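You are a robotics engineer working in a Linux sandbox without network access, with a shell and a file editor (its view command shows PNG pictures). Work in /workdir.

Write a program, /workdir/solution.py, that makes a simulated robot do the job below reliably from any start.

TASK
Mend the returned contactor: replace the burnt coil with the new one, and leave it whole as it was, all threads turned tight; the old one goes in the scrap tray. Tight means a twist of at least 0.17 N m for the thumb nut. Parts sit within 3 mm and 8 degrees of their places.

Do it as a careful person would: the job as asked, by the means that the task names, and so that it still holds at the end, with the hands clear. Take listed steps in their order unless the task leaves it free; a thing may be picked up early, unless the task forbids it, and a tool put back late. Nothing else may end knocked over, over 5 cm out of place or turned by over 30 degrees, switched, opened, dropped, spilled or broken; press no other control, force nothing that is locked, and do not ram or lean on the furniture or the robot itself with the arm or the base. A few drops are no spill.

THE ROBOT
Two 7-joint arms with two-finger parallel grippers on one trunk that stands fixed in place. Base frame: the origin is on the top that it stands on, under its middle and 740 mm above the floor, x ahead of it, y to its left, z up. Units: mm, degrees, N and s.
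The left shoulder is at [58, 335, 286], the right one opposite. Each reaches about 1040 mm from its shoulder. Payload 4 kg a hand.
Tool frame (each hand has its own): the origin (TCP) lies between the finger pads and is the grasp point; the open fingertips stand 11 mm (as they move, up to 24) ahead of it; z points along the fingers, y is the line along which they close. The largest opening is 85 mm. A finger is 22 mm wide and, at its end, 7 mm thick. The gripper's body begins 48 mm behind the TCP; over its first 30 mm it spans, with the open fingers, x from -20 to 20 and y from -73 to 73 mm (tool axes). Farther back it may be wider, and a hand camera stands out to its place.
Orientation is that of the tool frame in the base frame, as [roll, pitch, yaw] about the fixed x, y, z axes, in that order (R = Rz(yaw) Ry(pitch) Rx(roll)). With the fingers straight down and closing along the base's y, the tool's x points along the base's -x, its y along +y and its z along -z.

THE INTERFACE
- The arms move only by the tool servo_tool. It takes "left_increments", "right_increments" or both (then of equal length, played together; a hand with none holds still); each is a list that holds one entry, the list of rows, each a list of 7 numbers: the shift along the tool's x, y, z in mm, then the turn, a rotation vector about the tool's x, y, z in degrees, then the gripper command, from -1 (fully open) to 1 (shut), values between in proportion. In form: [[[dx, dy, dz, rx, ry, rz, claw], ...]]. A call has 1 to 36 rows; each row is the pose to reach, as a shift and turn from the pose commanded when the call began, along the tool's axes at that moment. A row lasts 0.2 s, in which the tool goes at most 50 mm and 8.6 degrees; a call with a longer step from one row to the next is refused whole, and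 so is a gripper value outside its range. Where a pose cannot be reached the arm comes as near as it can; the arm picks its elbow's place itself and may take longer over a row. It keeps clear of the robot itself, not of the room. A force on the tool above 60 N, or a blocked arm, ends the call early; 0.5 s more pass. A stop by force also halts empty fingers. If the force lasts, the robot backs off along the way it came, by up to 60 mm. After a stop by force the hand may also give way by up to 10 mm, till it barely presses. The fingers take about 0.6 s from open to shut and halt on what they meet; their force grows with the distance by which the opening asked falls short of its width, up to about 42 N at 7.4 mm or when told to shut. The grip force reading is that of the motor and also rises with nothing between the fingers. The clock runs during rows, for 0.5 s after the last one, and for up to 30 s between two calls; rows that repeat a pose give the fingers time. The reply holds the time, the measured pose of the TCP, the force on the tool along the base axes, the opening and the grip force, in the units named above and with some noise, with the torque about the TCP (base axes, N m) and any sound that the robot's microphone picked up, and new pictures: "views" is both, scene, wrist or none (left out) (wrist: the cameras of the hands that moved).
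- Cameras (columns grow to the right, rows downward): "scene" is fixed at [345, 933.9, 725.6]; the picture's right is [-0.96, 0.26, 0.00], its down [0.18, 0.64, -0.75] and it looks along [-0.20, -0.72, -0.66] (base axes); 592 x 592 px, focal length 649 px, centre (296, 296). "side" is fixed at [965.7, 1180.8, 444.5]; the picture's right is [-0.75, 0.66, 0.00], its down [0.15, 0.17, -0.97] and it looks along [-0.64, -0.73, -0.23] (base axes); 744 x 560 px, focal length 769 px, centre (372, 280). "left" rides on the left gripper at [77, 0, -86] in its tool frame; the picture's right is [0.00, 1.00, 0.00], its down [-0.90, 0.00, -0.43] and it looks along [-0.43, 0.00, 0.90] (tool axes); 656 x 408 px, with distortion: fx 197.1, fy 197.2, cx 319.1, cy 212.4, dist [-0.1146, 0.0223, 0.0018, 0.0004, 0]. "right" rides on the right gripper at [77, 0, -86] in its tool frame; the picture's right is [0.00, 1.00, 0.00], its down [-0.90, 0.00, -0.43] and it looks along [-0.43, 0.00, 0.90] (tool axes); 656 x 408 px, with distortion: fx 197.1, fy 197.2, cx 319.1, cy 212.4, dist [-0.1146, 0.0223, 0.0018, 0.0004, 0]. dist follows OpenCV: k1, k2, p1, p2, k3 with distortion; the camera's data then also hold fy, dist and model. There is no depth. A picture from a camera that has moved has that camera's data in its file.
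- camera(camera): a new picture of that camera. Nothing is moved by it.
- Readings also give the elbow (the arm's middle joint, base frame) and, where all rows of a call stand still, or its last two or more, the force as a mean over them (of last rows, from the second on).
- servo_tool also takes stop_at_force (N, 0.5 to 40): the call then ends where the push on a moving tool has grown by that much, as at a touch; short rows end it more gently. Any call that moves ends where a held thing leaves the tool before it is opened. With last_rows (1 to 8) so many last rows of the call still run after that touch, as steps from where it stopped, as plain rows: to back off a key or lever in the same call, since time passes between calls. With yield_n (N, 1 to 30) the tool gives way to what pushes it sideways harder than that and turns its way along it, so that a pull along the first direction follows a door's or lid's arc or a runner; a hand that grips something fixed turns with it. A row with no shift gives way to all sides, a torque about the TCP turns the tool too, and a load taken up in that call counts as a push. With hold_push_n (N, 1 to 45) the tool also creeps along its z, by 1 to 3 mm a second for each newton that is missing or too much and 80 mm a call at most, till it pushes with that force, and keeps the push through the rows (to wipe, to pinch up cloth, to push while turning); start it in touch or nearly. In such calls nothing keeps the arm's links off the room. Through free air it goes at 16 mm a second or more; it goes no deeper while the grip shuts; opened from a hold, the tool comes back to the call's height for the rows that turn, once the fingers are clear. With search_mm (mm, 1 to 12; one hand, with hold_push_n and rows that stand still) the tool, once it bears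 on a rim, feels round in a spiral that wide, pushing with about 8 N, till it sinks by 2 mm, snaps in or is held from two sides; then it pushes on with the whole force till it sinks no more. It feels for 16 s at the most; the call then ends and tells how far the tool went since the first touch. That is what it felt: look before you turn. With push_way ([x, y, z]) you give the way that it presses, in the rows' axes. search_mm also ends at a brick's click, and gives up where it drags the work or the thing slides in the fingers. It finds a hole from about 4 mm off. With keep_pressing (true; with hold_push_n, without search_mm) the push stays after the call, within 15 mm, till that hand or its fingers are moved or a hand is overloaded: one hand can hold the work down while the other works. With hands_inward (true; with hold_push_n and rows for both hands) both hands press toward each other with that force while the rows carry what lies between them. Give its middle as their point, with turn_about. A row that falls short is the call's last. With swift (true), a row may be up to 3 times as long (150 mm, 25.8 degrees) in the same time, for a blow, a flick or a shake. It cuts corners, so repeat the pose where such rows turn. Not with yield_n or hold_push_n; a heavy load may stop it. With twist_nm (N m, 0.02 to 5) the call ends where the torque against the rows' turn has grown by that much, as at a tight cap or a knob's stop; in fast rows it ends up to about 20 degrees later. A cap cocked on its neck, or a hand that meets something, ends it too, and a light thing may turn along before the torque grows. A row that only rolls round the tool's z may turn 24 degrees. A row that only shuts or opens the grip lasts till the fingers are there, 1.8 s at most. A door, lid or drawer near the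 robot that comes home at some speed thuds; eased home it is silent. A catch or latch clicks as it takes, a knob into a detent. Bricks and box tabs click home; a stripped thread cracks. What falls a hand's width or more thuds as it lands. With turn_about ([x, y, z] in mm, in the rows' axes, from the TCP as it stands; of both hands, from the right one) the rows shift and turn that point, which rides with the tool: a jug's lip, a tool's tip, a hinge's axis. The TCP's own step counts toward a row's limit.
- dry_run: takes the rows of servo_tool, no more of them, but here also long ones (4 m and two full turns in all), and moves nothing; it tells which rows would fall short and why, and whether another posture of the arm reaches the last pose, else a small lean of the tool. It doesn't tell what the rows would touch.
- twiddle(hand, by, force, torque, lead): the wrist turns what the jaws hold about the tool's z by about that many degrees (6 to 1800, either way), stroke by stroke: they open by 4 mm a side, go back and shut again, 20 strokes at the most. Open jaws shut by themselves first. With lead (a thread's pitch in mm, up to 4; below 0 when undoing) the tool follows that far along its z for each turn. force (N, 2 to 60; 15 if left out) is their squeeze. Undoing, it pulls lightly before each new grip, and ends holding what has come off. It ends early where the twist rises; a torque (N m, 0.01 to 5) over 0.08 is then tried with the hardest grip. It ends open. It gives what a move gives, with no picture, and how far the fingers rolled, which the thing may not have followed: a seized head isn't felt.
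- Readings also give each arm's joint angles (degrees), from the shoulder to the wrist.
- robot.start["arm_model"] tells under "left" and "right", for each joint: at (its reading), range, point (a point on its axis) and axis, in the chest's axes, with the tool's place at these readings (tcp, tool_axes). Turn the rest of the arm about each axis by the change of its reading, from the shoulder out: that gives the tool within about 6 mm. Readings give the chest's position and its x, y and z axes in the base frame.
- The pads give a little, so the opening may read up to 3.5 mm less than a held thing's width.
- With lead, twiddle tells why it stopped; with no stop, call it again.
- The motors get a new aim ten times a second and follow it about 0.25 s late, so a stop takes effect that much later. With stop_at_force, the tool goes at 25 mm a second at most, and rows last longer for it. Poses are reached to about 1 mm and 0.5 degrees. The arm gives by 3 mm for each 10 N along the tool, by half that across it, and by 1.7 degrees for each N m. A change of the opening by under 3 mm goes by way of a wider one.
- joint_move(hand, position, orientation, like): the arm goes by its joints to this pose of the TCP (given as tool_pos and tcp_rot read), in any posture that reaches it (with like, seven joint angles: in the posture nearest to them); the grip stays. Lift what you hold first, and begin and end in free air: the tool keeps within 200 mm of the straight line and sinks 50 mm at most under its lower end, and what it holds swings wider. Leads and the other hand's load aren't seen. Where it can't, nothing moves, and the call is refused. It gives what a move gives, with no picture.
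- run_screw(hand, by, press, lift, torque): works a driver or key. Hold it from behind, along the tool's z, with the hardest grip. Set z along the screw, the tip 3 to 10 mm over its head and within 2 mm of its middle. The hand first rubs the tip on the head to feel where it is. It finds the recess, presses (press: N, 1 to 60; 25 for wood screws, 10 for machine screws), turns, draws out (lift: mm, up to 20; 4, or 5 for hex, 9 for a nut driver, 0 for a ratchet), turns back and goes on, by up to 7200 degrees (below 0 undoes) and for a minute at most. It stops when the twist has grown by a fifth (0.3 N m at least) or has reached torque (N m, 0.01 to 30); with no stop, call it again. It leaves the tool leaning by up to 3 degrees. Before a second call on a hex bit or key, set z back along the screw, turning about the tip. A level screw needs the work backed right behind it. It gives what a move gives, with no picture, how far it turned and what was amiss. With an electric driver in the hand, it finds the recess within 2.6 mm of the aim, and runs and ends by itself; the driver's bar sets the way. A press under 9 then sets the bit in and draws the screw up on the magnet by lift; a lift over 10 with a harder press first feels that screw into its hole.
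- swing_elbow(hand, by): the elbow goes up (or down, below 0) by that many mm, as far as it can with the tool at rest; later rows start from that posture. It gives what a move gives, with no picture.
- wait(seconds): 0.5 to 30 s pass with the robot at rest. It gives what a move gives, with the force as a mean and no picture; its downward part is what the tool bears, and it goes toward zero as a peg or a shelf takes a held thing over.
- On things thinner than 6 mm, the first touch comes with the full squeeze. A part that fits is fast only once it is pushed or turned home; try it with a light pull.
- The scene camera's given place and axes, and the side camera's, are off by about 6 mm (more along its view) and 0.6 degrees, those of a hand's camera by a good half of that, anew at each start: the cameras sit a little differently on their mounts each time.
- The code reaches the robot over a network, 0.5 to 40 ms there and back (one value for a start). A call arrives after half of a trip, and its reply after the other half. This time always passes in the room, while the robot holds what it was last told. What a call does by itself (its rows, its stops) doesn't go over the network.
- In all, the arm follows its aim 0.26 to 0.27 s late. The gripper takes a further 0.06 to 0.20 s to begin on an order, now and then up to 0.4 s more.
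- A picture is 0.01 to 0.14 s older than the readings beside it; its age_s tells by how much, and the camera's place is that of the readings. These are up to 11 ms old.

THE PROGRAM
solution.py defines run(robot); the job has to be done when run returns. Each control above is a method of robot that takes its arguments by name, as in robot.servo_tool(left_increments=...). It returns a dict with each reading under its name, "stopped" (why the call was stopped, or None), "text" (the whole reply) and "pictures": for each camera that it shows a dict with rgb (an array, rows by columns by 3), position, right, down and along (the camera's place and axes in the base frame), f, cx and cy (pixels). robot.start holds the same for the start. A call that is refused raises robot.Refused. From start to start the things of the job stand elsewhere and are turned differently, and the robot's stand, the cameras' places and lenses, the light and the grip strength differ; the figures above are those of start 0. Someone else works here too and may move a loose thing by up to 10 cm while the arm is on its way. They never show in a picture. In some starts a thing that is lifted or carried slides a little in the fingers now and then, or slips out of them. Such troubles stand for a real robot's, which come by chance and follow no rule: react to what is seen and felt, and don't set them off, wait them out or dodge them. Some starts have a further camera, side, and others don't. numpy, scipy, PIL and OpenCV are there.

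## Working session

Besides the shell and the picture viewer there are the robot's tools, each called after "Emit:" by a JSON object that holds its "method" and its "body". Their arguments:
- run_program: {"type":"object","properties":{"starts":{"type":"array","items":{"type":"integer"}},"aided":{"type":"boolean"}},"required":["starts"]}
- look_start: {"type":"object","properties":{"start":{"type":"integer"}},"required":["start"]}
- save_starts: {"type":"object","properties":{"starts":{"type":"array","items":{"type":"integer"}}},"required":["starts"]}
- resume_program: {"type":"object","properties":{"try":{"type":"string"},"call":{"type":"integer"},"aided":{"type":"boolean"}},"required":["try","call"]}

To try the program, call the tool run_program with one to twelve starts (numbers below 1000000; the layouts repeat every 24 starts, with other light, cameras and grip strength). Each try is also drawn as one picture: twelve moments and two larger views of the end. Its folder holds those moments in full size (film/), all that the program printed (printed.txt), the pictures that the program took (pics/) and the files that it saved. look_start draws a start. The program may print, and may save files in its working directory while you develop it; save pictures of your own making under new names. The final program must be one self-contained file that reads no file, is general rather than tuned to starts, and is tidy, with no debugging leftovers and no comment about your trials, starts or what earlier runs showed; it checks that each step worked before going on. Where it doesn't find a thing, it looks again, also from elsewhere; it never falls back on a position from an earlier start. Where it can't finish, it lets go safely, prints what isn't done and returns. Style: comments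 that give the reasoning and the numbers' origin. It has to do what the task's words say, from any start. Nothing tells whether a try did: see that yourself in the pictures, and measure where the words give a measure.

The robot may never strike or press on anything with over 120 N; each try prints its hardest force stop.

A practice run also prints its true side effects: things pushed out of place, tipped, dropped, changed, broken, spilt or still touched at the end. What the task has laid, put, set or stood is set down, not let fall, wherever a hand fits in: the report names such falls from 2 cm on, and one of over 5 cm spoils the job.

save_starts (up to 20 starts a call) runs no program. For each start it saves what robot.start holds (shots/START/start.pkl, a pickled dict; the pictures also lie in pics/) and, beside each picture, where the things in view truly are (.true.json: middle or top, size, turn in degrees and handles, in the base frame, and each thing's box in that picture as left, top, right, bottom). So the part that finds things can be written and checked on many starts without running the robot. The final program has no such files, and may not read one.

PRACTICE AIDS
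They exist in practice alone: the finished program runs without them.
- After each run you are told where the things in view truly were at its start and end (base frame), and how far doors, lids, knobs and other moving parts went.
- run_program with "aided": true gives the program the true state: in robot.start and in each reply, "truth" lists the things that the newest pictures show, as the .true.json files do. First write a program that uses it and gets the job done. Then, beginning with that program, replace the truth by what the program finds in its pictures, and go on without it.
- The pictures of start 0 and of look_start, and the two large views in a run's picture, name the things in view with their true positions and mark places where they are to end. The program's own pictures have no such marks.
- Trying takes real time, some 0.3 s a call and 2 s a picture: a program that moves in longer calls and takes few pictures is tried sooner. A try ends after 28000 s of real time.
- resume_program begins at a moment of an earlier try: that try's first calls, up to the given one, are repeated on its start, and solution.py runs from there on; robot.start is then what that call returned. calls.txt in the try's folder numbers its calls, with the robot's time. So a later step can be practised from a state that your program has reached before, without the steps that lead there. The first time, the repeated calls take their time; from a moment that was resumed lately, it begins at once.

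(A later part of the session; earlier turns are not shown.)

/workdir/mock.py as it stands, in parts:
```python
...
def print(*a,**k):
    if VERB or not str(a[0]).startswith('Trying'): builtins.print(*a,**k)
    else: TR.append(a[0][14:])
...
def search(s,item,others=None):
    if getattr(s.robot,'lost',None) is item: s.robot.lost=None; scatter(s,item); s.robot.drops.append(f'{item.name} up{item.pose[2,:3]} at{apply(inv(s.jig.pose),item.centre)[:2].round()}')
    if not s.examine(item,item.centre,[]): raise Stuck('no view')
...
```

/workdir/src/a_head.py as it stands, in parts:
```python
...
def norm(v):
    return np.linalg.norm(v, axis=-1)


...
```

```bash
cd /workdir && cat src/e_cell.py
```

```text
# ---------------------------------------------------------------------------
# The work cell: where everything is, and how it is found.
# ---------------------------------------------------------------------------

SEEN = 0.5      # the least quality (see Cell.quality) at which a thing counts as recognised
BESIDE = 130    # within this distance a part may be in the way of the hand that takes another


def resting_attitudes(shape):
    """One rotation for each face of the hull that the shape can lie on, upright first."""
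    hull, attitudes = ConvexHull(shape.hull), [np.eye(3)]
    for corners, plane in zip(shape.hull[hull.simplices], hull.equations):
        sides = np.roll(corners, 1, axis=0) - corners
        inside = np.cross(unit(sides), shape.centre - corners) @ plane[:3]
        if min(-inside.min(), inside.max()) < 1 and all(angle_between(-R[2], plane[:3]) > 12 for R in attitudes):
            attitudes.append(swing(plane[:3], -Z))
    return attitudes


class Item(Thing):
    """A thing that can be searched for. symmetry is the turn about z that leaves it looking the same."""

    def __init__(self, name, shape, telltales, symmetry=360):
        super().__init__(name, shape)
        self.telltales, self.symmetry, self.sure = telltales, symmetry, False
        self.faces = self.attitudes = [np.eye(3)]
        self.enough = 0.8 if shape is NUT else SEEN    # any brass patch looks a little like a nut

    def settled(self, R):
        """The rotation in which it comes to rest when let go in R."""
        face = max(self.faces, key=lambda face: face[2] @ R[2])
        return swing(R @ face[2], Z) @ R

    def headings(self, attitudes, step=15):
        """The attitudes turned every way about the vertical, without those that look alike."""
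        return [rot(yaw * Z) @ R for R in attitudes
                for yaw in range(0, self.symmetry if abs(R[2, 2]) > 0.99 else 360, step)]


class Part(Item):
    """A part of the contactor.

    seat: its place in the housing. entry: how far above the seat it meets the first tight spot.
    grip: the TCP in its frame when it is held for fitting, across y.
    pinches: (axis, point) for the lines across which the fingers can hold it."""

    def __init__(self, name, shape, telltales, symmetry, seat, entry, grip, pinches):
        super().__init__(name, shape, telltales, symmetry)
        self.seat, self.entry, self.grip, self.pinches = frame(seat), entry, grip, pinches
        self.fitted = self.seat    # its pose in the housing, or None while it is out
        self.faces = resting_attitudes(shape)
        self.attitudes = self.distinct(self.faces)
        # A nut may go on at any turn; the other parts go back the way round that they were.
        self.spins = [rot(turn * Z) for turn in range(0, 360, symmetry if shape is NUT else 360)]

    def alike(self, R, other):
        """Whether two attitudes differ only by a turn that the part's symmetry hides."""
        return any(angle_between(rot(turn * Z) @ R[2], other[2]) < 16 for turn in range(0, 360, self.symmetry))

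    def fallen(self, pose):
        """Where it comes to rest when let go with its lowest corner on the ground."""
        corners, R = apply(pose, self.shape.hull), pose[:3, :3]
        return turned(pose, rotvec(self.settled(R) @ R.T), corners[corners[:, 2].argmin()])

    def standard(self, R):
        """Of the rotations that would do equally well, always the same one."""
        return max(R @ self.spins, key=lambda R: 10 * R[2, 0] + 3 * R[2, 1] + R[0, 0] + 0.3 * R[1, 0])

    def distinct(self, attitudes):
        kept = []
        for R in attitudes:
            if not any(self.alike(R, other) for other in kept):
                kept.append(R)
        return kept


def make_coil(name, shape, telltales):
    return Part(name, shape, telltales, 360, (0, 0, 25), 20, (0, -1.5, 33),
                [(Y, (0, -1.5, 21)), (X, (0, 0, 15.5)), (Z, (0, 0, 15.5))])


def make_nut(side):
    return Part('thumb nut', NUT, {'brass': 1}, 30, (34 * side, 0, 102), 12, (0, 0, 27.5),
                [(Y, (0, 0, 11.5)), (Z, (0, 0, 8.5))])


class Cell:
    def __init__(self, robot):
        self.robot, self.reply = robot, dict(robot.start)
        self.arms = [Arm(self, 'left'), Arm(self, 'right')]
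        self.worker = None    # the arm that works on the contactor
        self.jig, self.housing = Thing('jig', JIG), Thing('housing', HOUSING)
        self.tray = Item('scrap tray', TRAY, {'red': 1}, 180)
        self.board = Item('board', BOARD, {'blue': 1}, 180)
        self.leaflet, self.easel = Thing('leaflet', LEAFLET), Thing('easel', LEAFLET_STAND)
        self.burnt_coil = make_coil('burnt coil', BURNT_COIL, {'brown': 1})
        self.new_coil = make_coil('new coil', NEW_COIL, {'copper': 1, 'yellow': 0.3})
        self.new_coil.fitted = None
        self.armature = Part('armature', ARMATURE, {'red': 1, 'steel': 0.3}, 180, (0, 0, 49), 14, (0, 0, 40),
                             [(Y, (0, 0, 29.5)), (X, (0, 0, 16)), (Z, (0, 0, 21.1))])
        self.head = Part('head', HEAD, {'red': 2, 'brass': 2, 'black': 0.3}, 180, (0, 0, 56), 20, (0, 0, 36),
                         [(Y, (0, 0, 23)), (Z, (0, 0, 23))])
        self.nuts = [make_nut(1), make_nut(-1)]
        self.parts = [*self.nuts, self.head, self.armature, self.burnt_coil, self.new_coil]
        self.overview = []    # the pictures of the first look round
        self.bench = None     # the jig's pose as first found, which tells how the bench stands

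    def call(self, control, **arguments):
        reply = getattr(self.robot, control)(**arguments)
        self.reply.update(reply)
        return reply

    def things_but(self, *skipped):
        """The things whose place is known, without those in a hand."""
        skipped += tuple(arm.held for arm in self.arms)
        things = (self.jig, self.housing, self.tray, self.board, self.leaflet, self.easel, *self.parts)
        return [thing for thing in things if thing.pose is not None and thing not in skipped]

    def fixtures(self):
        return [*STAND, *(arm.column for arm in self.arms)]

    def bounds(self):
        return [] if self.bench is None else [Thing('bounds', BOUNDS, self.bench)]

    def contactor(self):
        return [self.jig, self.housing, *(part for part in self.parts if part.fitted is not None)]

    def assembly(self, *base):
        """The housing with the parts now in it, as one rigid thing."""
        shape = Shape(HOUSING.solids, *base, *(part.shape.at(part.fitted[:3, 3]) for part in self.contactor()[2:]))
        item = Item('contactor', shape, {'yellow': 1, 'brass': 1})
        item.pose = self.housing.pose
        return item

    def place_housing(self, pose):
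        self.housing.pose = pose
        for part in self.contactor()[2:]:
            part.pose = pose @ part.fitted

    def room_view(self, picture):
        robot = [thing for arm in self.arms for thing in (*arm.links(), arm.fingers())]
        return View(picture, Camera(), robot + self.fixtures())

    # -- keeping the arms apart -----------------------------------------------

    def make_way(self, arm, goal):
        """Sends the other arm off if it stands where this one is going."""
        other = arm.other
        tools = np.array(arm.leg(arm.polar(arm.aim), arm.polar(goal), 60, 45))
        tools = np.vstack([tools, shifted(tools, 100 * Z)])
        on_way = arm.spheres(tools, 85), arm.link_spheres(tools)
        ends = [shifted(end, rise * Z) for end in (arm.aim, goal) for rise in (-100, -50, 0, 50)]
        at_ends = arm.spheres(np.array(ends), 85)

        def room(links):
            """At the ends, which may be right beside the other shoulder, and between them."""
            return gaps(*at_ends, links).min(), min(gaps(*spheres, links[2:]).min() for spheres in on_way)

        def cost(links, turn):
            there, between = room(links)
            return 5 * max(0, 35 - there) + max(0, 90 - between) + 0.2 * abs(turn) + 3 * max(0, 20 - at_work(links))

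        def at_work(links):
            """The worker will be back at the contactor before long."""
            if arm is not self.worker:
                return 20
            outward = down(bearing(self.housing.centre - arm.shoulder))
            over = np.array([frame(self.housing.centre + rise * Z, outward) for rise in (30, 70, 110)])
            return gaps(*arm.spheres(over, 85), links).min()

        there, between = room([*other.links(), other.fingers()])
        if there > 30 and between > 30:
            return
        now, things = other.polar(other.aim)[0], self.things_but()
        costs = np.array([cost(links, other.polar(rest)[0] - now) for rest, links in other.rests])
        rests = np.array([rest for rest, _ in other.rests])
        costs[other.clearance(rests, 85, things) < 40] = np.inf
        costs[(rests[:, 0, 3] < 0) & (np.abs(rests[:, 1, 3]) < 250)] += 100    # behind the stand it gets shut in
        staying = cost(other.links(), 0) - 8 if between > 30 else np.inf
        for best in np.argsort(costs)[:4]:
            if costs[best] < staying and other.try_travel(rests[best], right_of_way=False):
                return other.raise_elbow()

    def untangle(self):
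        """For when the arms keep blocking each other. The second may free the first."""
        for arm in self.arms * 2:
            arm.barred.clear()
            arm.unwind()

    # -- looking ----------------------------------------------------------------

    def viewpoints(self, arm, point, height, count):
        """Tool poses from which the arm's camera sees the point from differing sides, and their cost."""
        outward = unit((point - arm.shoulder) * (1, 1, 0))
        options = list(itertools.product(range(0, 360, 30), (0, -70, 70, -140, 140, -250), (0, 45, 100)))
        tools = np.array([frame(point + shift * outward + (height + rise) * Z, down(heading))
                          for heading, shift, rise in options])
        eyes = tools[:, :3, 3] + tools[:, :3, :3] @ arm.lens
        sight = np.einsum('nij,ni->nj', tools[:, :3, :3], unit(point - eyes))
        # The camera looks 25 degrees inward; from 35 on, the fingers come into its picture.
        inward, aside = np.degrees(np.arctan2(-sight[:, 0], sight[:, 2])), np.abs(sight[:, 1])
        good = (inward > -8) & (inward < 33) & (aside < 0.65) & (arm.posture(tools)[3] > 0)
        good[good] = arm.clearance(tools[good], 85, self.things_but()) > 16
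        lines = point + np.linspace(0.05, 1, 12)[:, None] * (eyes - point)[:, None]
        good &= gaps(lines, 0, self.fixtures()) > 8
        # Close to its own column the upper arm tends to flip over.
        cost = (norm(eyes - point) / 6 + angle_between(tools[:, :3, 0], arm.aim[:3, 0]) / 30 + arm.crowding(tools) / 2
                + np.maximum(0, 240 - norm((tools[:, :3, 3] - arm.shoulder)[:, :2])) / 6)
        chosen = []
        while good.any() and len(chosen) < count:
            novelty = np.min([angle_between(eyes - point, eyes[i] - point) for i in chosen] or [0], axis=0)
            chosen.append(np.argmin(np.where(good, cost - np.minimum(novelty, 40), np.inf)))
            good &= norm(eyes - eyes[chosen[-1]]) > 50
        return tools[chosen], cost[chosen].sum() + 100 * (count - len(chosen))

    def look_at(self, point, height, count, arms=None):
        """Pictures of a point from several sides, by the arm that sees it best."""
        arms = arms or [arm for arm in self.arms if arm.held] or self.arms
        offers = [(*self.viewpoints(arm, point, height, count), arm) for arm in arms]
        tools, _, arm = min(offers, key=lambda offer: offer[1] + 60 * (offer[2] is not self.worker))
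        if not arm.held and arm.opening < 85:
            arm.set_fingers(85)
        tools = sorted(tools, key=lambda tool: arm.polar(tool)[5], reverse=bool(arm.polar(arm.aim)[5] > 0))
        views = []
        for tool in tools:
            if arm.try_travel(tool):
                views.append(arm.look())
        return views

    def quality(self, thing, views, others=None):
        edges, colours = agreement(thing, views, self.things_but(thing) if others is None else others)
        return edges + 0.5 * colours

    def bare(self, points):
        """Which of the points showed as bare bench in the first look round."""
        bare = np.zeros(points.shape[:-1], bool)
        for view in self.overview:
            uv, inside = view.project(points[~bare])
            light, red, yellow = np.moveaxis(colour_of(sample(view.tone, uv)), -1, 0)
            hidden = view.trace([], points[~bare])[1] >= 0
            bare[~bare] = inside & ~hidden & (np.abs(light) < 0.4) & (np.hypot(red, yellow) < 0.05)
        return bare

    def supports(self, item, centre, radius):
        """The heights of the surfaces near a point."""
        heights = [0]
        for thing, height in ((self.tray, 4), (self.board, 8), (self.jig, 10)):
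            if thing is not item and thing.pose is not None:
                if thing.shape.distance(apply(inv(thing.pose), centre * (1, 1, 0))) < radius:
                    heights.append(height)
        return heights

    def seats(self, part):
        """The poses of a part in the housing: home, and caught a little above."""
        return [self.housing.pose @ part.seat @ frame(rise * Z) for rise in (0, 6, 12)]

    def overlap(self, thing, others):
        """A penalty for sticking in other things, beyond the fifth that the filled-in hollows of the models explain."""
        points = apply(thing.pose, load_spheres(thing.shape)[:, :3])
        inside = gaps(points[:, None], 0, [other for other in others if other is not self.easel]) < 0
        return 2 * max(0, inside.mean() - 0.2)

    def recognise(self, item, views, centre, radius, others):
        """The best pose of the item near centre, and its quality."""
        trial, shape = Thing(item.name, item.shape), item.shape
        loose = isinstance(item, Part)
        supports = self.supports(item, centre, radius) if loose else [0]

        def refined(pose, spread=FREE if loose else LEVEL):
            trial.pose = pose
            fit(trial, views, others, spread)
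            return self.quality(trial, views, others) - (self.overlap(trial, others) if loose else 0), trial.pose

        def best_of(attitudes, heights, count):
            poses, _ = propose(shape, attitudes, views, others, centre, radius, heights, count)
            return max(map(refined, poses), key=lambda result: result[0])

        results = [best_of(item.headings(item.attitudes), supports, 6 if loose else 2)]
        # Where it was last seen, and its seat, are the likeliest places.
        for guess in [item.pose] * (item.pose is not None) + (self.seats(item) if loose else []):
            if norm((apply(guess, shape.centre) - centre)[:2]) < radius:
                score, pose = refined(guess)
                results.append((score + 0.03, pose))
        if loose and max(score for score, _ in results) < item.enough + 0.2:
            # It may lean on something, or lie askew in the housing.
            tilts = item.distinct([swing(unit(d), Z) for d in itertools.product((-1, -0.4, 0, 0.4, 1), repeat=3)
                                   if max(map(abs, d)) == 1])
            inside = HOUSING.distance(apply(inv(self.housing.pose), centre * (1, 1, 0) + 15 * Z)) < 25
            results.append(best_of(item.headings(tilts, 24), range(0, 110 if inside else 25, 5), 8))
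        score, pose = max(results, key=lambda result: result[0])
        if item is self.new_coil:
            # Only the colours of its terminals and label tell it from the same coil turned over.
            turns = [refined(pose @ turned(np.eye(4), 180 * axis, 15.5 * Z))[1] for axis in (0 * X, X, Y, Z)]
            pose = max(turns, key=lambda turn: np.dot(agreement(Thing('', shape, turn), views, others), (0.3, 1)))

        # A part that seems to lie nearly flat on a known surface most likely does so exactly.
        R = item.settled(pose[:3, :3])
        flat = turned(pose, rotvec(R @ pose[:3, :3].T), apply(pose, shape.centre))
        above = min(apply(flat, shape.hull)[:, 2].min() - np.array(supports), key=abs)
        if loose and angle_between(R[2], pose[2, :3]) < 9 and abs(above) < 4:
            flat_score, flat = refined(shifted(flat, -above * Z), LEVEL)
            if flat_score > score - 0.06:
                pose = flat
        return pose, score

    def examine(self, item, point, others):
        """Has a close look at a place, and takes the item's pose from it if it is there."""
        top = max(item.shape.radius, 40)
        views = self.look_at(point, top + 35, 3 if isinstance(item, Part) else 2)
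        if not views:
            return False
        pose, score = self.recognise(item, views, point, 35, others)
        if score > item.enough:
            # Of the poses that look alike, the one nearest to the last known is the likeliest.
            last = pose if item.pose is None else item.pose
            item.pose = max((pose @ frame(R=rot(turn * Z)) for turn in range(0, 360, item.symmetry)),
                            key=lambda pose: np.trace(pose[:3, :3].T @ last[:3, :3]))
            item.sure = True
        return score > item.enough

    def candidates(self, item, views, others, centre, radius, wanted=lambda place: True):
        """Poses in which wide pictures seem to show the item, the likeliest first, with scores."""
        shape, found = item.shape, []
        height = 90 if item.name == 'contactor' and self.head.fitted is not None else 15
        size = min(shape.radius, 45 if height > 15 else 90)
        places = seeds(item.telltales, size, height, views, others, centre, radius)
        for seed in [place for place in places if self.on_bench(place) and wanted(place)][:8]:
            poses, score = propose(shape, item.headings(item.attitudes, 20), views, others, seed,
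                                   max(25, 0.6 * shape.radius), [0], 1)
            found.append((score, poses[0]))
        return sorted(found, key=lambda candidate: -candidate[0])

    def search(self, item, others=None):
        """Finds an item: where it was last seen, then in widening circles round that place."""
        others = self.things_but(item) if others is None else others
        origin = (self.housing if item.pose is None else item).centre * (1, 1, 0)
        rings = [(0, 0)] + [(d, turn) for d in (240, 450, 700) for turn in (180, 0, 270, 60, 120, 225, 315)]
        examined = np.zeros((0, 2))

        def fresh(point):
            """A place gets a second chance, as other sides may be open to view by then."""
            return (norm(examined - point[:2]) < 40).sum() < 2

        for distance, turn in rings:
            place = origin + self.bench[:3, :3] @ rot(turn * Z) @ (distance * X)
            place += np.clip(-self.from_edge(place), 0, 100) * self.bench[:3, 1]    # back over the edge, if near
            views = self.look_at(place, 220, 2) if self.on_bench(place) else []
            if distance == 0:
                views.append(self.room_view(self.robot.camera(camera='scene')['pictures']['scene']))
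            found = self.candidates(item, views, others, place, 400, fresh) if views else []
            points = [apply(pose, item.shape.centre) for score, pose in found[:3] if score > 0.25 * max(found[0][0], 1)]
            if isinstance(item, Part) and distance == 0 and norm(origin - self.housing.centre * (1, 1, 0)) < 200:
                points.insert(min(1, len(points)), self.housing.centre + 10 * Z)    # it may have fallen back in
            for point in points:
                if fresh(point):
                    examined = np.vstack([examined, point[:2]])
                    if self.examine(item, point, others):
                        return
        raise Stuck(f'the {item.name} is nowhere to be seen')

    def from_edge(self, points):
        """How far inside the bench's front edge: the jig faces it from about 235 mm, as the pictures show."""
        return apply(inv(self.bench), points)[..., 1] + 235

    def on_bench(self, point):
        """Whether a point is worth a look: inside the bounds, and not far beyond the edge."""
        if self.bench is None:
            return True
        along, back, _ = apply(inv(self.bench), point)
        return -750 < along < 1050 and back < 500 and self.from_edge(point) > -20

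    def on_jig(self, part, margin=0):
        return JIG.distance(apply(inv(self.jig.pose), part.centre * (1, 1, 0) + 5 * Z)) < margin

    def out_of_the_way(self, part):
        """Down on the bench, and too low or too far off to meet the hand that works on the contactor."""
        tall = apply(part.pose, part.shape.hull)[:, 2].max() > 65    # the fingers' links pass at 73 mm
        return part.centre[2] < 55 and not self.on_jig(part, 70 if tall else 15)

    def locate(self, part):
        """Makes sure of a part's pose, and of whether it sits in the housing."""
        part.fitted, others = None, self.things_but(part)
        # It may last have been seen in the air.
        place = np.minimum(part.centre, (np.inf, np.inf, part.seat[2, 3] + 25 if self.on_jig(part) else 10))
        if not self.examine(part, place, others):
            self.search(part)
        local = inv(self.housing.pose) @ part.pose
        off = local[:3, 3] - part.seat[:3, 3]
        if norm(off[:2]) < 3 and -3 < off[2] < 9 and tilt_of(local) < 6:
            part.fitted = local

    def neighbours(self, part):
        """The part, and the loose ones that lie beside it."""
        return [part] + [other for other in self.parts if other is not part and other.fitted is None
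                         and other.pose is not None and norm(other.centre - part.centre) < BESIDE]

    def confirm(self, item, views):
        """Corrects the pose of a thing that should be about where it was. Returns how far it was off."""
        before, others = item.pose, self.things_but(item)
        fit(item, views, others, LEVEL)
        moved = norm(apply(before, item.shape.centre) - item.centre)
        if self.quality(item, views, others) < SEEN or moved > 8:
            item.pose, item.sure = before, False
            raise Mishap(f'the {item.name} is not where it was')
        return moved

    def track_contactor(self, views):
        """The jig is loose on the bench and the housing has play in it, so both are measured anew."""
        others = self.things_but(*self.contactor())
        whole = self.assembly(JIG.solids)
        fit(whole, views, others, LEVEL, (8, 5, 3))
        if self.quality(whole, views, others) < 0.8 * SEEN:
            whole.pose = self.housing.pose
            self.search(whole, others)
            self.jig.pose = whole.pose
            self.place_housing(whole.pose)
            raise Mishap('the contactor has been moved')
        self.jig.pose = whole.pose
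        self.place_housing(whole.pose)
        top = self.assembly()
        fit(top, views, [self.jig, *others], (1, 1, 0.01, 0.01, 0.01, 1), (3, 2, 2))
        self.place_housing(top.pose)
        fit(self.jig, views, self.things_but(self.jig), LEVEL, (2, 2))

    # -- the first look round -----------------------------------------------------

    def survey(self):
        """Finds the contactor and what stands round it, and calibrates the hand cameras."""
        views = self.overview
        views += [self.room_view(picture) for name, picture in self.robot.start['pictures'].items()
                  if name in ('scene', 'side')]
        whole = self.assembly(JIG.solids)
        # 370 mm is above everything on the bench. The second round looks from other bearings.
        for turn in (0, -40, 40):
            for arm in self.arms:
                start = arm.polar(arm.aim)
                for roll in np.array([110, 0, -110]) * np.copysign(1, start[5]):
                    tool = arm.from_polar([start[0] + turn * (1 + (turn > 0)), 370, 370, 0, 0, roll])
                    if arm.try_travel(tool, right_of_way=False):
                        views.append(arm.look())
                        # The pads are in every picture, and tell where the camera sits on the hand.
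                        bare = copy.copy(views[-1])
                        bare.near = []
                        fit(Thing('pads', PADS, arm.pose), [bare], [], FIXED, (10, 6, 3, 2), calibrate=0.05)
            found = self.candidates(whole, views, [], np.array([250.0, 100, 0]), 700)
            if found and found[0][0] > 2:
                break
        else:
            raise Stuck('the contactor is nowhere to be seen')
        whole.pose = found[0][1]
        fit(whole, views, [], LEVEL)
        self.bench = self.jig.pose = whole.pose
        self.place_housing(whole.pose)

        above = np.array([self.housing.pose @ frame((x, 0, z), down(0)) for x in (-34, 34) for z in (58, 200)])
        self.worker = max(self.arms, key=lambda arm: -np.abs(norm(above[:, :2, 3] - arm.shoulder[:2]) - 480).max())
        self.find_surroundings()
        views += self.look_at(self.housing.centre, 270, 3, [self.worker])
        self.find_surroundings()

        close = self.look_at(self.housing.centre + 30 * Z, 75, 4, [self.worker])
        whole, others = self.assembly(JIG.solids), self.things_but(*self.contactor())
        fit(whole, close, others, LEVEL, (8, 5, 3))
        self.place_housing(whole.pose)
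        self.jig.pose = whole.pose
        for _ in range(2):
            self.track_contactor(close)
            top = self.assembly()
            fit(top, close, [self.jig, *others], LEVEL, (3, 2), calibrate=0.5)
            self.place_housing(top.pose)
            fit(self.jig, close, self.things_but(self.jig), LEVEL, (3, 2), calibrate=0.5)
        views += close
        for part in self.contactor()[2:]:
            part.sure = True

    def find_surroundings(self):
        """The leaflet, the tray, the board and the new coil, as far as the wide pictures show them."""
        views, middle = self.overview, self.housing.centre
        others, options = self.things_but(self.leaflet, self.easel), []
        for seed in seeds({'brass': 1}, 60, 58, views, others, middle, 520)[:5]:
            attitudes = [rot(yaw * Z) @ LEAFLET_LEAN for yaw in range(0, 360, 15)]
            # The panel's lower edge is 24 mm up the sheet.
            poses, _ = propose(LEAFLET_PANEL, attitudes, views, others, seed, 70, [24 * LEAFLET_LEAN[2, 1]], 1)
            trial = Thing('leaflet', LEAFLET, poses[0])
            fit(trial, views, others, LEVEL, (6, 4, 2))
            options.append((self.quality(trial, views, others), trial.pose))
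        score, pose = max(options, key=lambda option: option[0], default=(0, None))
        if score > 0.6 * SEEN:
            self.leaflet.pose, self.easel.pose = pose, pose @ frame(R=LEAFLET_LEAN.T)
        for item in (self.tray, self.board, self.new_coil):
            others = self.things_but(item)
            found = self.candidates(item, views, others, middle, 620)
            item.pose = found[0][1] if found and found[0][0] > 1 else None
            if item.pose is not None and item is not self.new_coil:
                turns = []
                for turn in (0, 90):    # the board is nearly square
                    item.pose = turned(found[0][1], turn * Z, apply(found[0][1], item.shape.centre))
                    fit(item, views, others, LEVEL)
                    turns.append((self.quality(item, views, others), item.pose))
                item.pose = max(turns, key=lambda option: option[0])[1]
```

```bash
cd /workdir && cat > t34.py <<'EOF'
import re,glob,collections,numpy as np
ok=collections.defaultdict(list); bad=[]
for f in sorted(glob.glob('runs/0[34]*_start*/log.txt')):
    if int(f[5:8])<33: continue
    L=[re.sub(r' +',' ',l).replace('[ ','[') for l in open(f)]
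    last=None
    for i,l in enumerate(L):
        m=re.search(r'agree (.*) e=(\S+) c=(\S+) q=(\S+) at \[([^\]]*)\]',l)
        if m: last=m
        if '< confirm' in l and last:
            ok[last[1]].append(float(last[4]))
        if '! confirm' in l and last:
            nxt=next((x for x in L[i:] if re.search(r'< (locate|examine|search|find).*'+last[1]+': c=',x)),'')
            c=re.search(r'c=\[([^\]]*)\]',nxt)
            prev=next((x for x in L[i::-1] if re.search(last[1]+': c=',x)),'')
            p=re.search(last[1]+r': c=\[([^\]]*)\]',prev)
            d=np.linalg.norm(np.array(c[1].split(),float)-np.array(p[1].split(),float)) if c and p else -1
            ctx=next((x for x in L[i::-1] if re.search(r'> (close_in|set_down|nudge)',x)),'').split('>')[-1].split('(')[0]
            bad.append((last[1],round(d,1),last[2],last[3],last[4],ctx,f[5:-8]))
for k,v in ok.items(): print(k,len(v),np.percentile(v,[0,2,10,50,90]).round(2))
for b in sorted(bad): print(*b)
EOF
python3 t34.py
```

```text
thumb nut 825 [0.51 0.77 0.96 1.06 1.13]
head 296 [0.52 0.53 0.59 0.75 0.95]
armature 358 [0.56 0.73 0.8  0.92 1.01]
burnt coil 151 [0.6  0.69 0.88 1.02 1.09]
scrap tray 53 [0.6  0.75 0.8  0.9  1.02]
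new coil 215 [0.55 0.59 0.66 0.75 0.9 ]
armature 0.0 0.03 -0.93 -0.44  close_in 041_start618
armature 0.0 0.04 -0.96 -0.44  close_in 036_start35
armature 0.0 0.05 -0.96 -0.43  close_in 038_start66
armature 59.0 0.31 0.11 0.36  [-114.4 175.8 5.3] yaw -0.2 tilt 12.0 last=True), False)
 038_start66
armature 61.0 0.70 0.64 1.02  [239.6 398. 5.3] yaw -119.3 tilt 12.0 last=False), False)
 036_start32
armature 63.7 0.33 -0.60 0.03  [-71.6 -144.8 10.5] yaw 0.3 tilt 24.0 last=False), False)
 039_start98
burnt coil 56.2 0.21 0.18 0.30  [60.2 -137.2 7.7] yaw -120.0 tilt 12.0 last=True), True)
 041_start610
burnt coil 56.6 0.24 0.15 0.32  [124.8 115.2 7.7] yaw 105.2 tilt 12.0 last=True), True)
 039_start105
burnt coil 57.2 0.26 0.09 0.31  [91.7 -194.4 11.3] yaw -119.5 tilt 24.0 last=True), True)
 041_start608
burnt coil 57.3 0.23 0.24 0.35  [57.6 -137.4 7.7] yaw -119.9 tilt 12.0 last=True), True)
 036_start34
burnt coil 57.5 0.20 0.14 0.27  [121.3 142.8 7.7] yaw 105.4 tilt 12.0 last=True), True)
 036_start27
burnt coil 57.5 0.25 0.27 0.38  [126.7 135.2 7.7] yaw 104.8 tilt 12.0 last=True), True)
 040_start481
burnt coil 57.7 0.31 0.36 0.49  [59.2 -137.1 7.7] yaw -120.2 tilt 12.0 last=True), True)
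 039_start106
burnt coil 57.8 0.32 0.18 0.41  [202.5 502.1 11.3] yaw -90.2 tilt 24.0 last=True), True)
 041_start600
burnt coil 57.9 0.23 0.23 0.35  [74.4 -137.4 7.7] yaw -119.9 tilt 12.0 last=True), True)
 041_start616
burnt coil 57.9 0.33 -0.06 0.30  [90.2 148.7 7.7] yaw 104.9 tilt 12.0 last=True), True)
 041_start611
burnt coil 58.2 0.23 0.14 0.30  [126.7 134.8 7.7] yaw 105.1 tilt 12.0 last=True), True)
 038_start49
burnt coil 58.6 0.29 0.25 0.41  [121.5 142.9 7.7] yaw 105.0 tilt 12.0 last=True), True)
 041_start603
burnt coil 58.7 0.23 0.15 0.31  [126.8 134.8 7.7] yaw 104.9 tilt 12.0 last=True), True)
 039_start97
burnt coil 58.7 0.25 -0.10 0.20  [90.2 148.3 7.7] yaw 104.9 tilt 12.0 last=True), True)
 036_start35
burnt coil 59.1 0.23 0.13 0.29  [121.6 143.2 7.7] yaw 104.8 tilt 12.0 last=True), True)
 039_start99
burnt coil 59.7 0.24 -0.09 0.20  [46.8 161. 11.3] yaw 119.9 tilt 24.0 last=True), True)
 042_start722
burnt coil 60.1 0.26 0.05 0.29  [95.6 179.4 11.3] yaw 134.7 tilt 24.0 last=True), True)
 039_start107
burnt coil 60.1 0.29 0.07 0.33  [92. -194.2 11.3] yaw -120.1 tilt 24.0 last=True), True)
 036_start32
burnt coil 60.2 0.27 0.18 0.36  [203.3 503.4 11.3] yaw -90.1 tilt 24.0 last=True), True)
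 040_start480
burnt coil 60.4 0.27 -0.16 0.19  [176.2 466.7 11.3] yaw -60.0 tilt 24.0 last=True), True)
 042_start734
burnt coil 60.5 0.23 -0.12 0.17  [46.9 161.7 11.3] yaw 120.2 tilt 24.0 last=True), True)
 041_start602
burnt coil 60.5 0.30 0.10 0.35  [99.3 -183.3 11.3] yaw -120.2 tilt 24.0 last=True), True)
 039_start100
burnt coil 60.6 0.28 0.22 0.40  [71.6 -172.7 11.3] yaw -119.7 tilt 24.0 last=True), True)
 042_start733
burnt coil 60.7 0.33 0.14 0.40  [68.6 -179.3 11.3] yaw -120.1 tilt 24.0 last=True), True)
 040_start502
burnt coil 61.2 0.27 0.18 0.37  [70.4 -176.1 11.3] yaw -120.0 tilt 24.0 last=True), True)
 042_start742
burnt coil 61.3 0.26 -0.16 0.18  [46.9 161.9 11.3] yaw 120.0 tilt 24.0 last=True), True)
 039_start98
burnt coil 61.6 0.26 -0.05 0.23  [46.4 161.5 11.3] yaw 119.8 tilt 24.0 last=True), True)
 040_start482
burnt coil 61.6 0.30 0.16 0.38  [92.4 -194. 11.3] yaw -119.6 tilt 24.0 last=True), True)
 038_start56
burnt coil 61.6 0.31 0.17 0.40  [92. -194.2 11.3] yaw -120.0 tilt 24.0 last=True), True)
 040_start488
burnt coil 61.9 0.30 0.15 0.37  [202.5 503.9 11.3] yaw -90.1 tilt 24.0 last=True), True)
 039_start96
burnt coil 62.0 0.29 0.17 0.37  [70.4 -172.9 11.3] yaw -119.8 tilt 24.0 last=True), True)
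 041_start613
burnt coil 62.3 0.32 0.23 0.43  [99.4 -184. 11.3] yaw -119.7 tilt 24.0 last=True), True)
 040_start484
burnt coil 62.9 0.25 -0.03 0.23  [175.9 467.4 11.3] yaw -60.0 tilt 24.0 last=True), True)
 040_start494
burnt coil 63.4 0.28 -0.02 0.27  [70. -172.1 11.3] yaw -120.2 tilt 24.0 last=True), True)
 036_start37
head 0.0 0.03 -0.04 0.01  close_in 038_start74
head 0.1 0.47 0.03 0.48  close_in 042_start720
head 0.2 0.45 0.07 0.48  close_in 042_start733
head 0.4 0.45 0.08 0.49  close_in 042_start733
head 64.0 0.28 -0.07 0.25  [-107.3 -189.5 9.2] yaw 120.0 tilt 12.0 last=True), False)
 038_start66
head 64.6 0.29 -0.07 0.25  [-105.8 -189.6 9.2] yaw 120.2 tilt 12.0 last=True), False)
 036_start42
head 64.7 0.25 -0.08 0.21  [-79.4 167.8 9.1] yaw -178.9 tilt 12.0 last=False), False)
 042_start725
head 73.0 0.34 -0.07 0.30  [-31.4 169.7 17.9] yaw 29.9 tilt 24.0 last=True), False)
 038_start53
new coil 0.0 0.02 -0.39 -0.18  close_in 041_start610
new coil 0.2 0.37 0.17 0.46  close_in 042_start725
new coil 0.5 0.37 0.15 0.45  close_in 042_start725
new coil 0.6 0.37 0.14 0.44  close_in 042_start725
new coil 0.9 0.40 0.16 0.48  close_in 042_start725
thumb nut 0.0 0.02 -0.99 -0.47  close_in 036_start34
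thumb nut 0.7 0.60 -0.26 0.47  close_in 040_start502
thumb nut 12.7 0.28 -0.06 0.25  close_in 041_start603
thumb nut 34.5 0.03 -0.99 -0.46  close_in 042_start738
```

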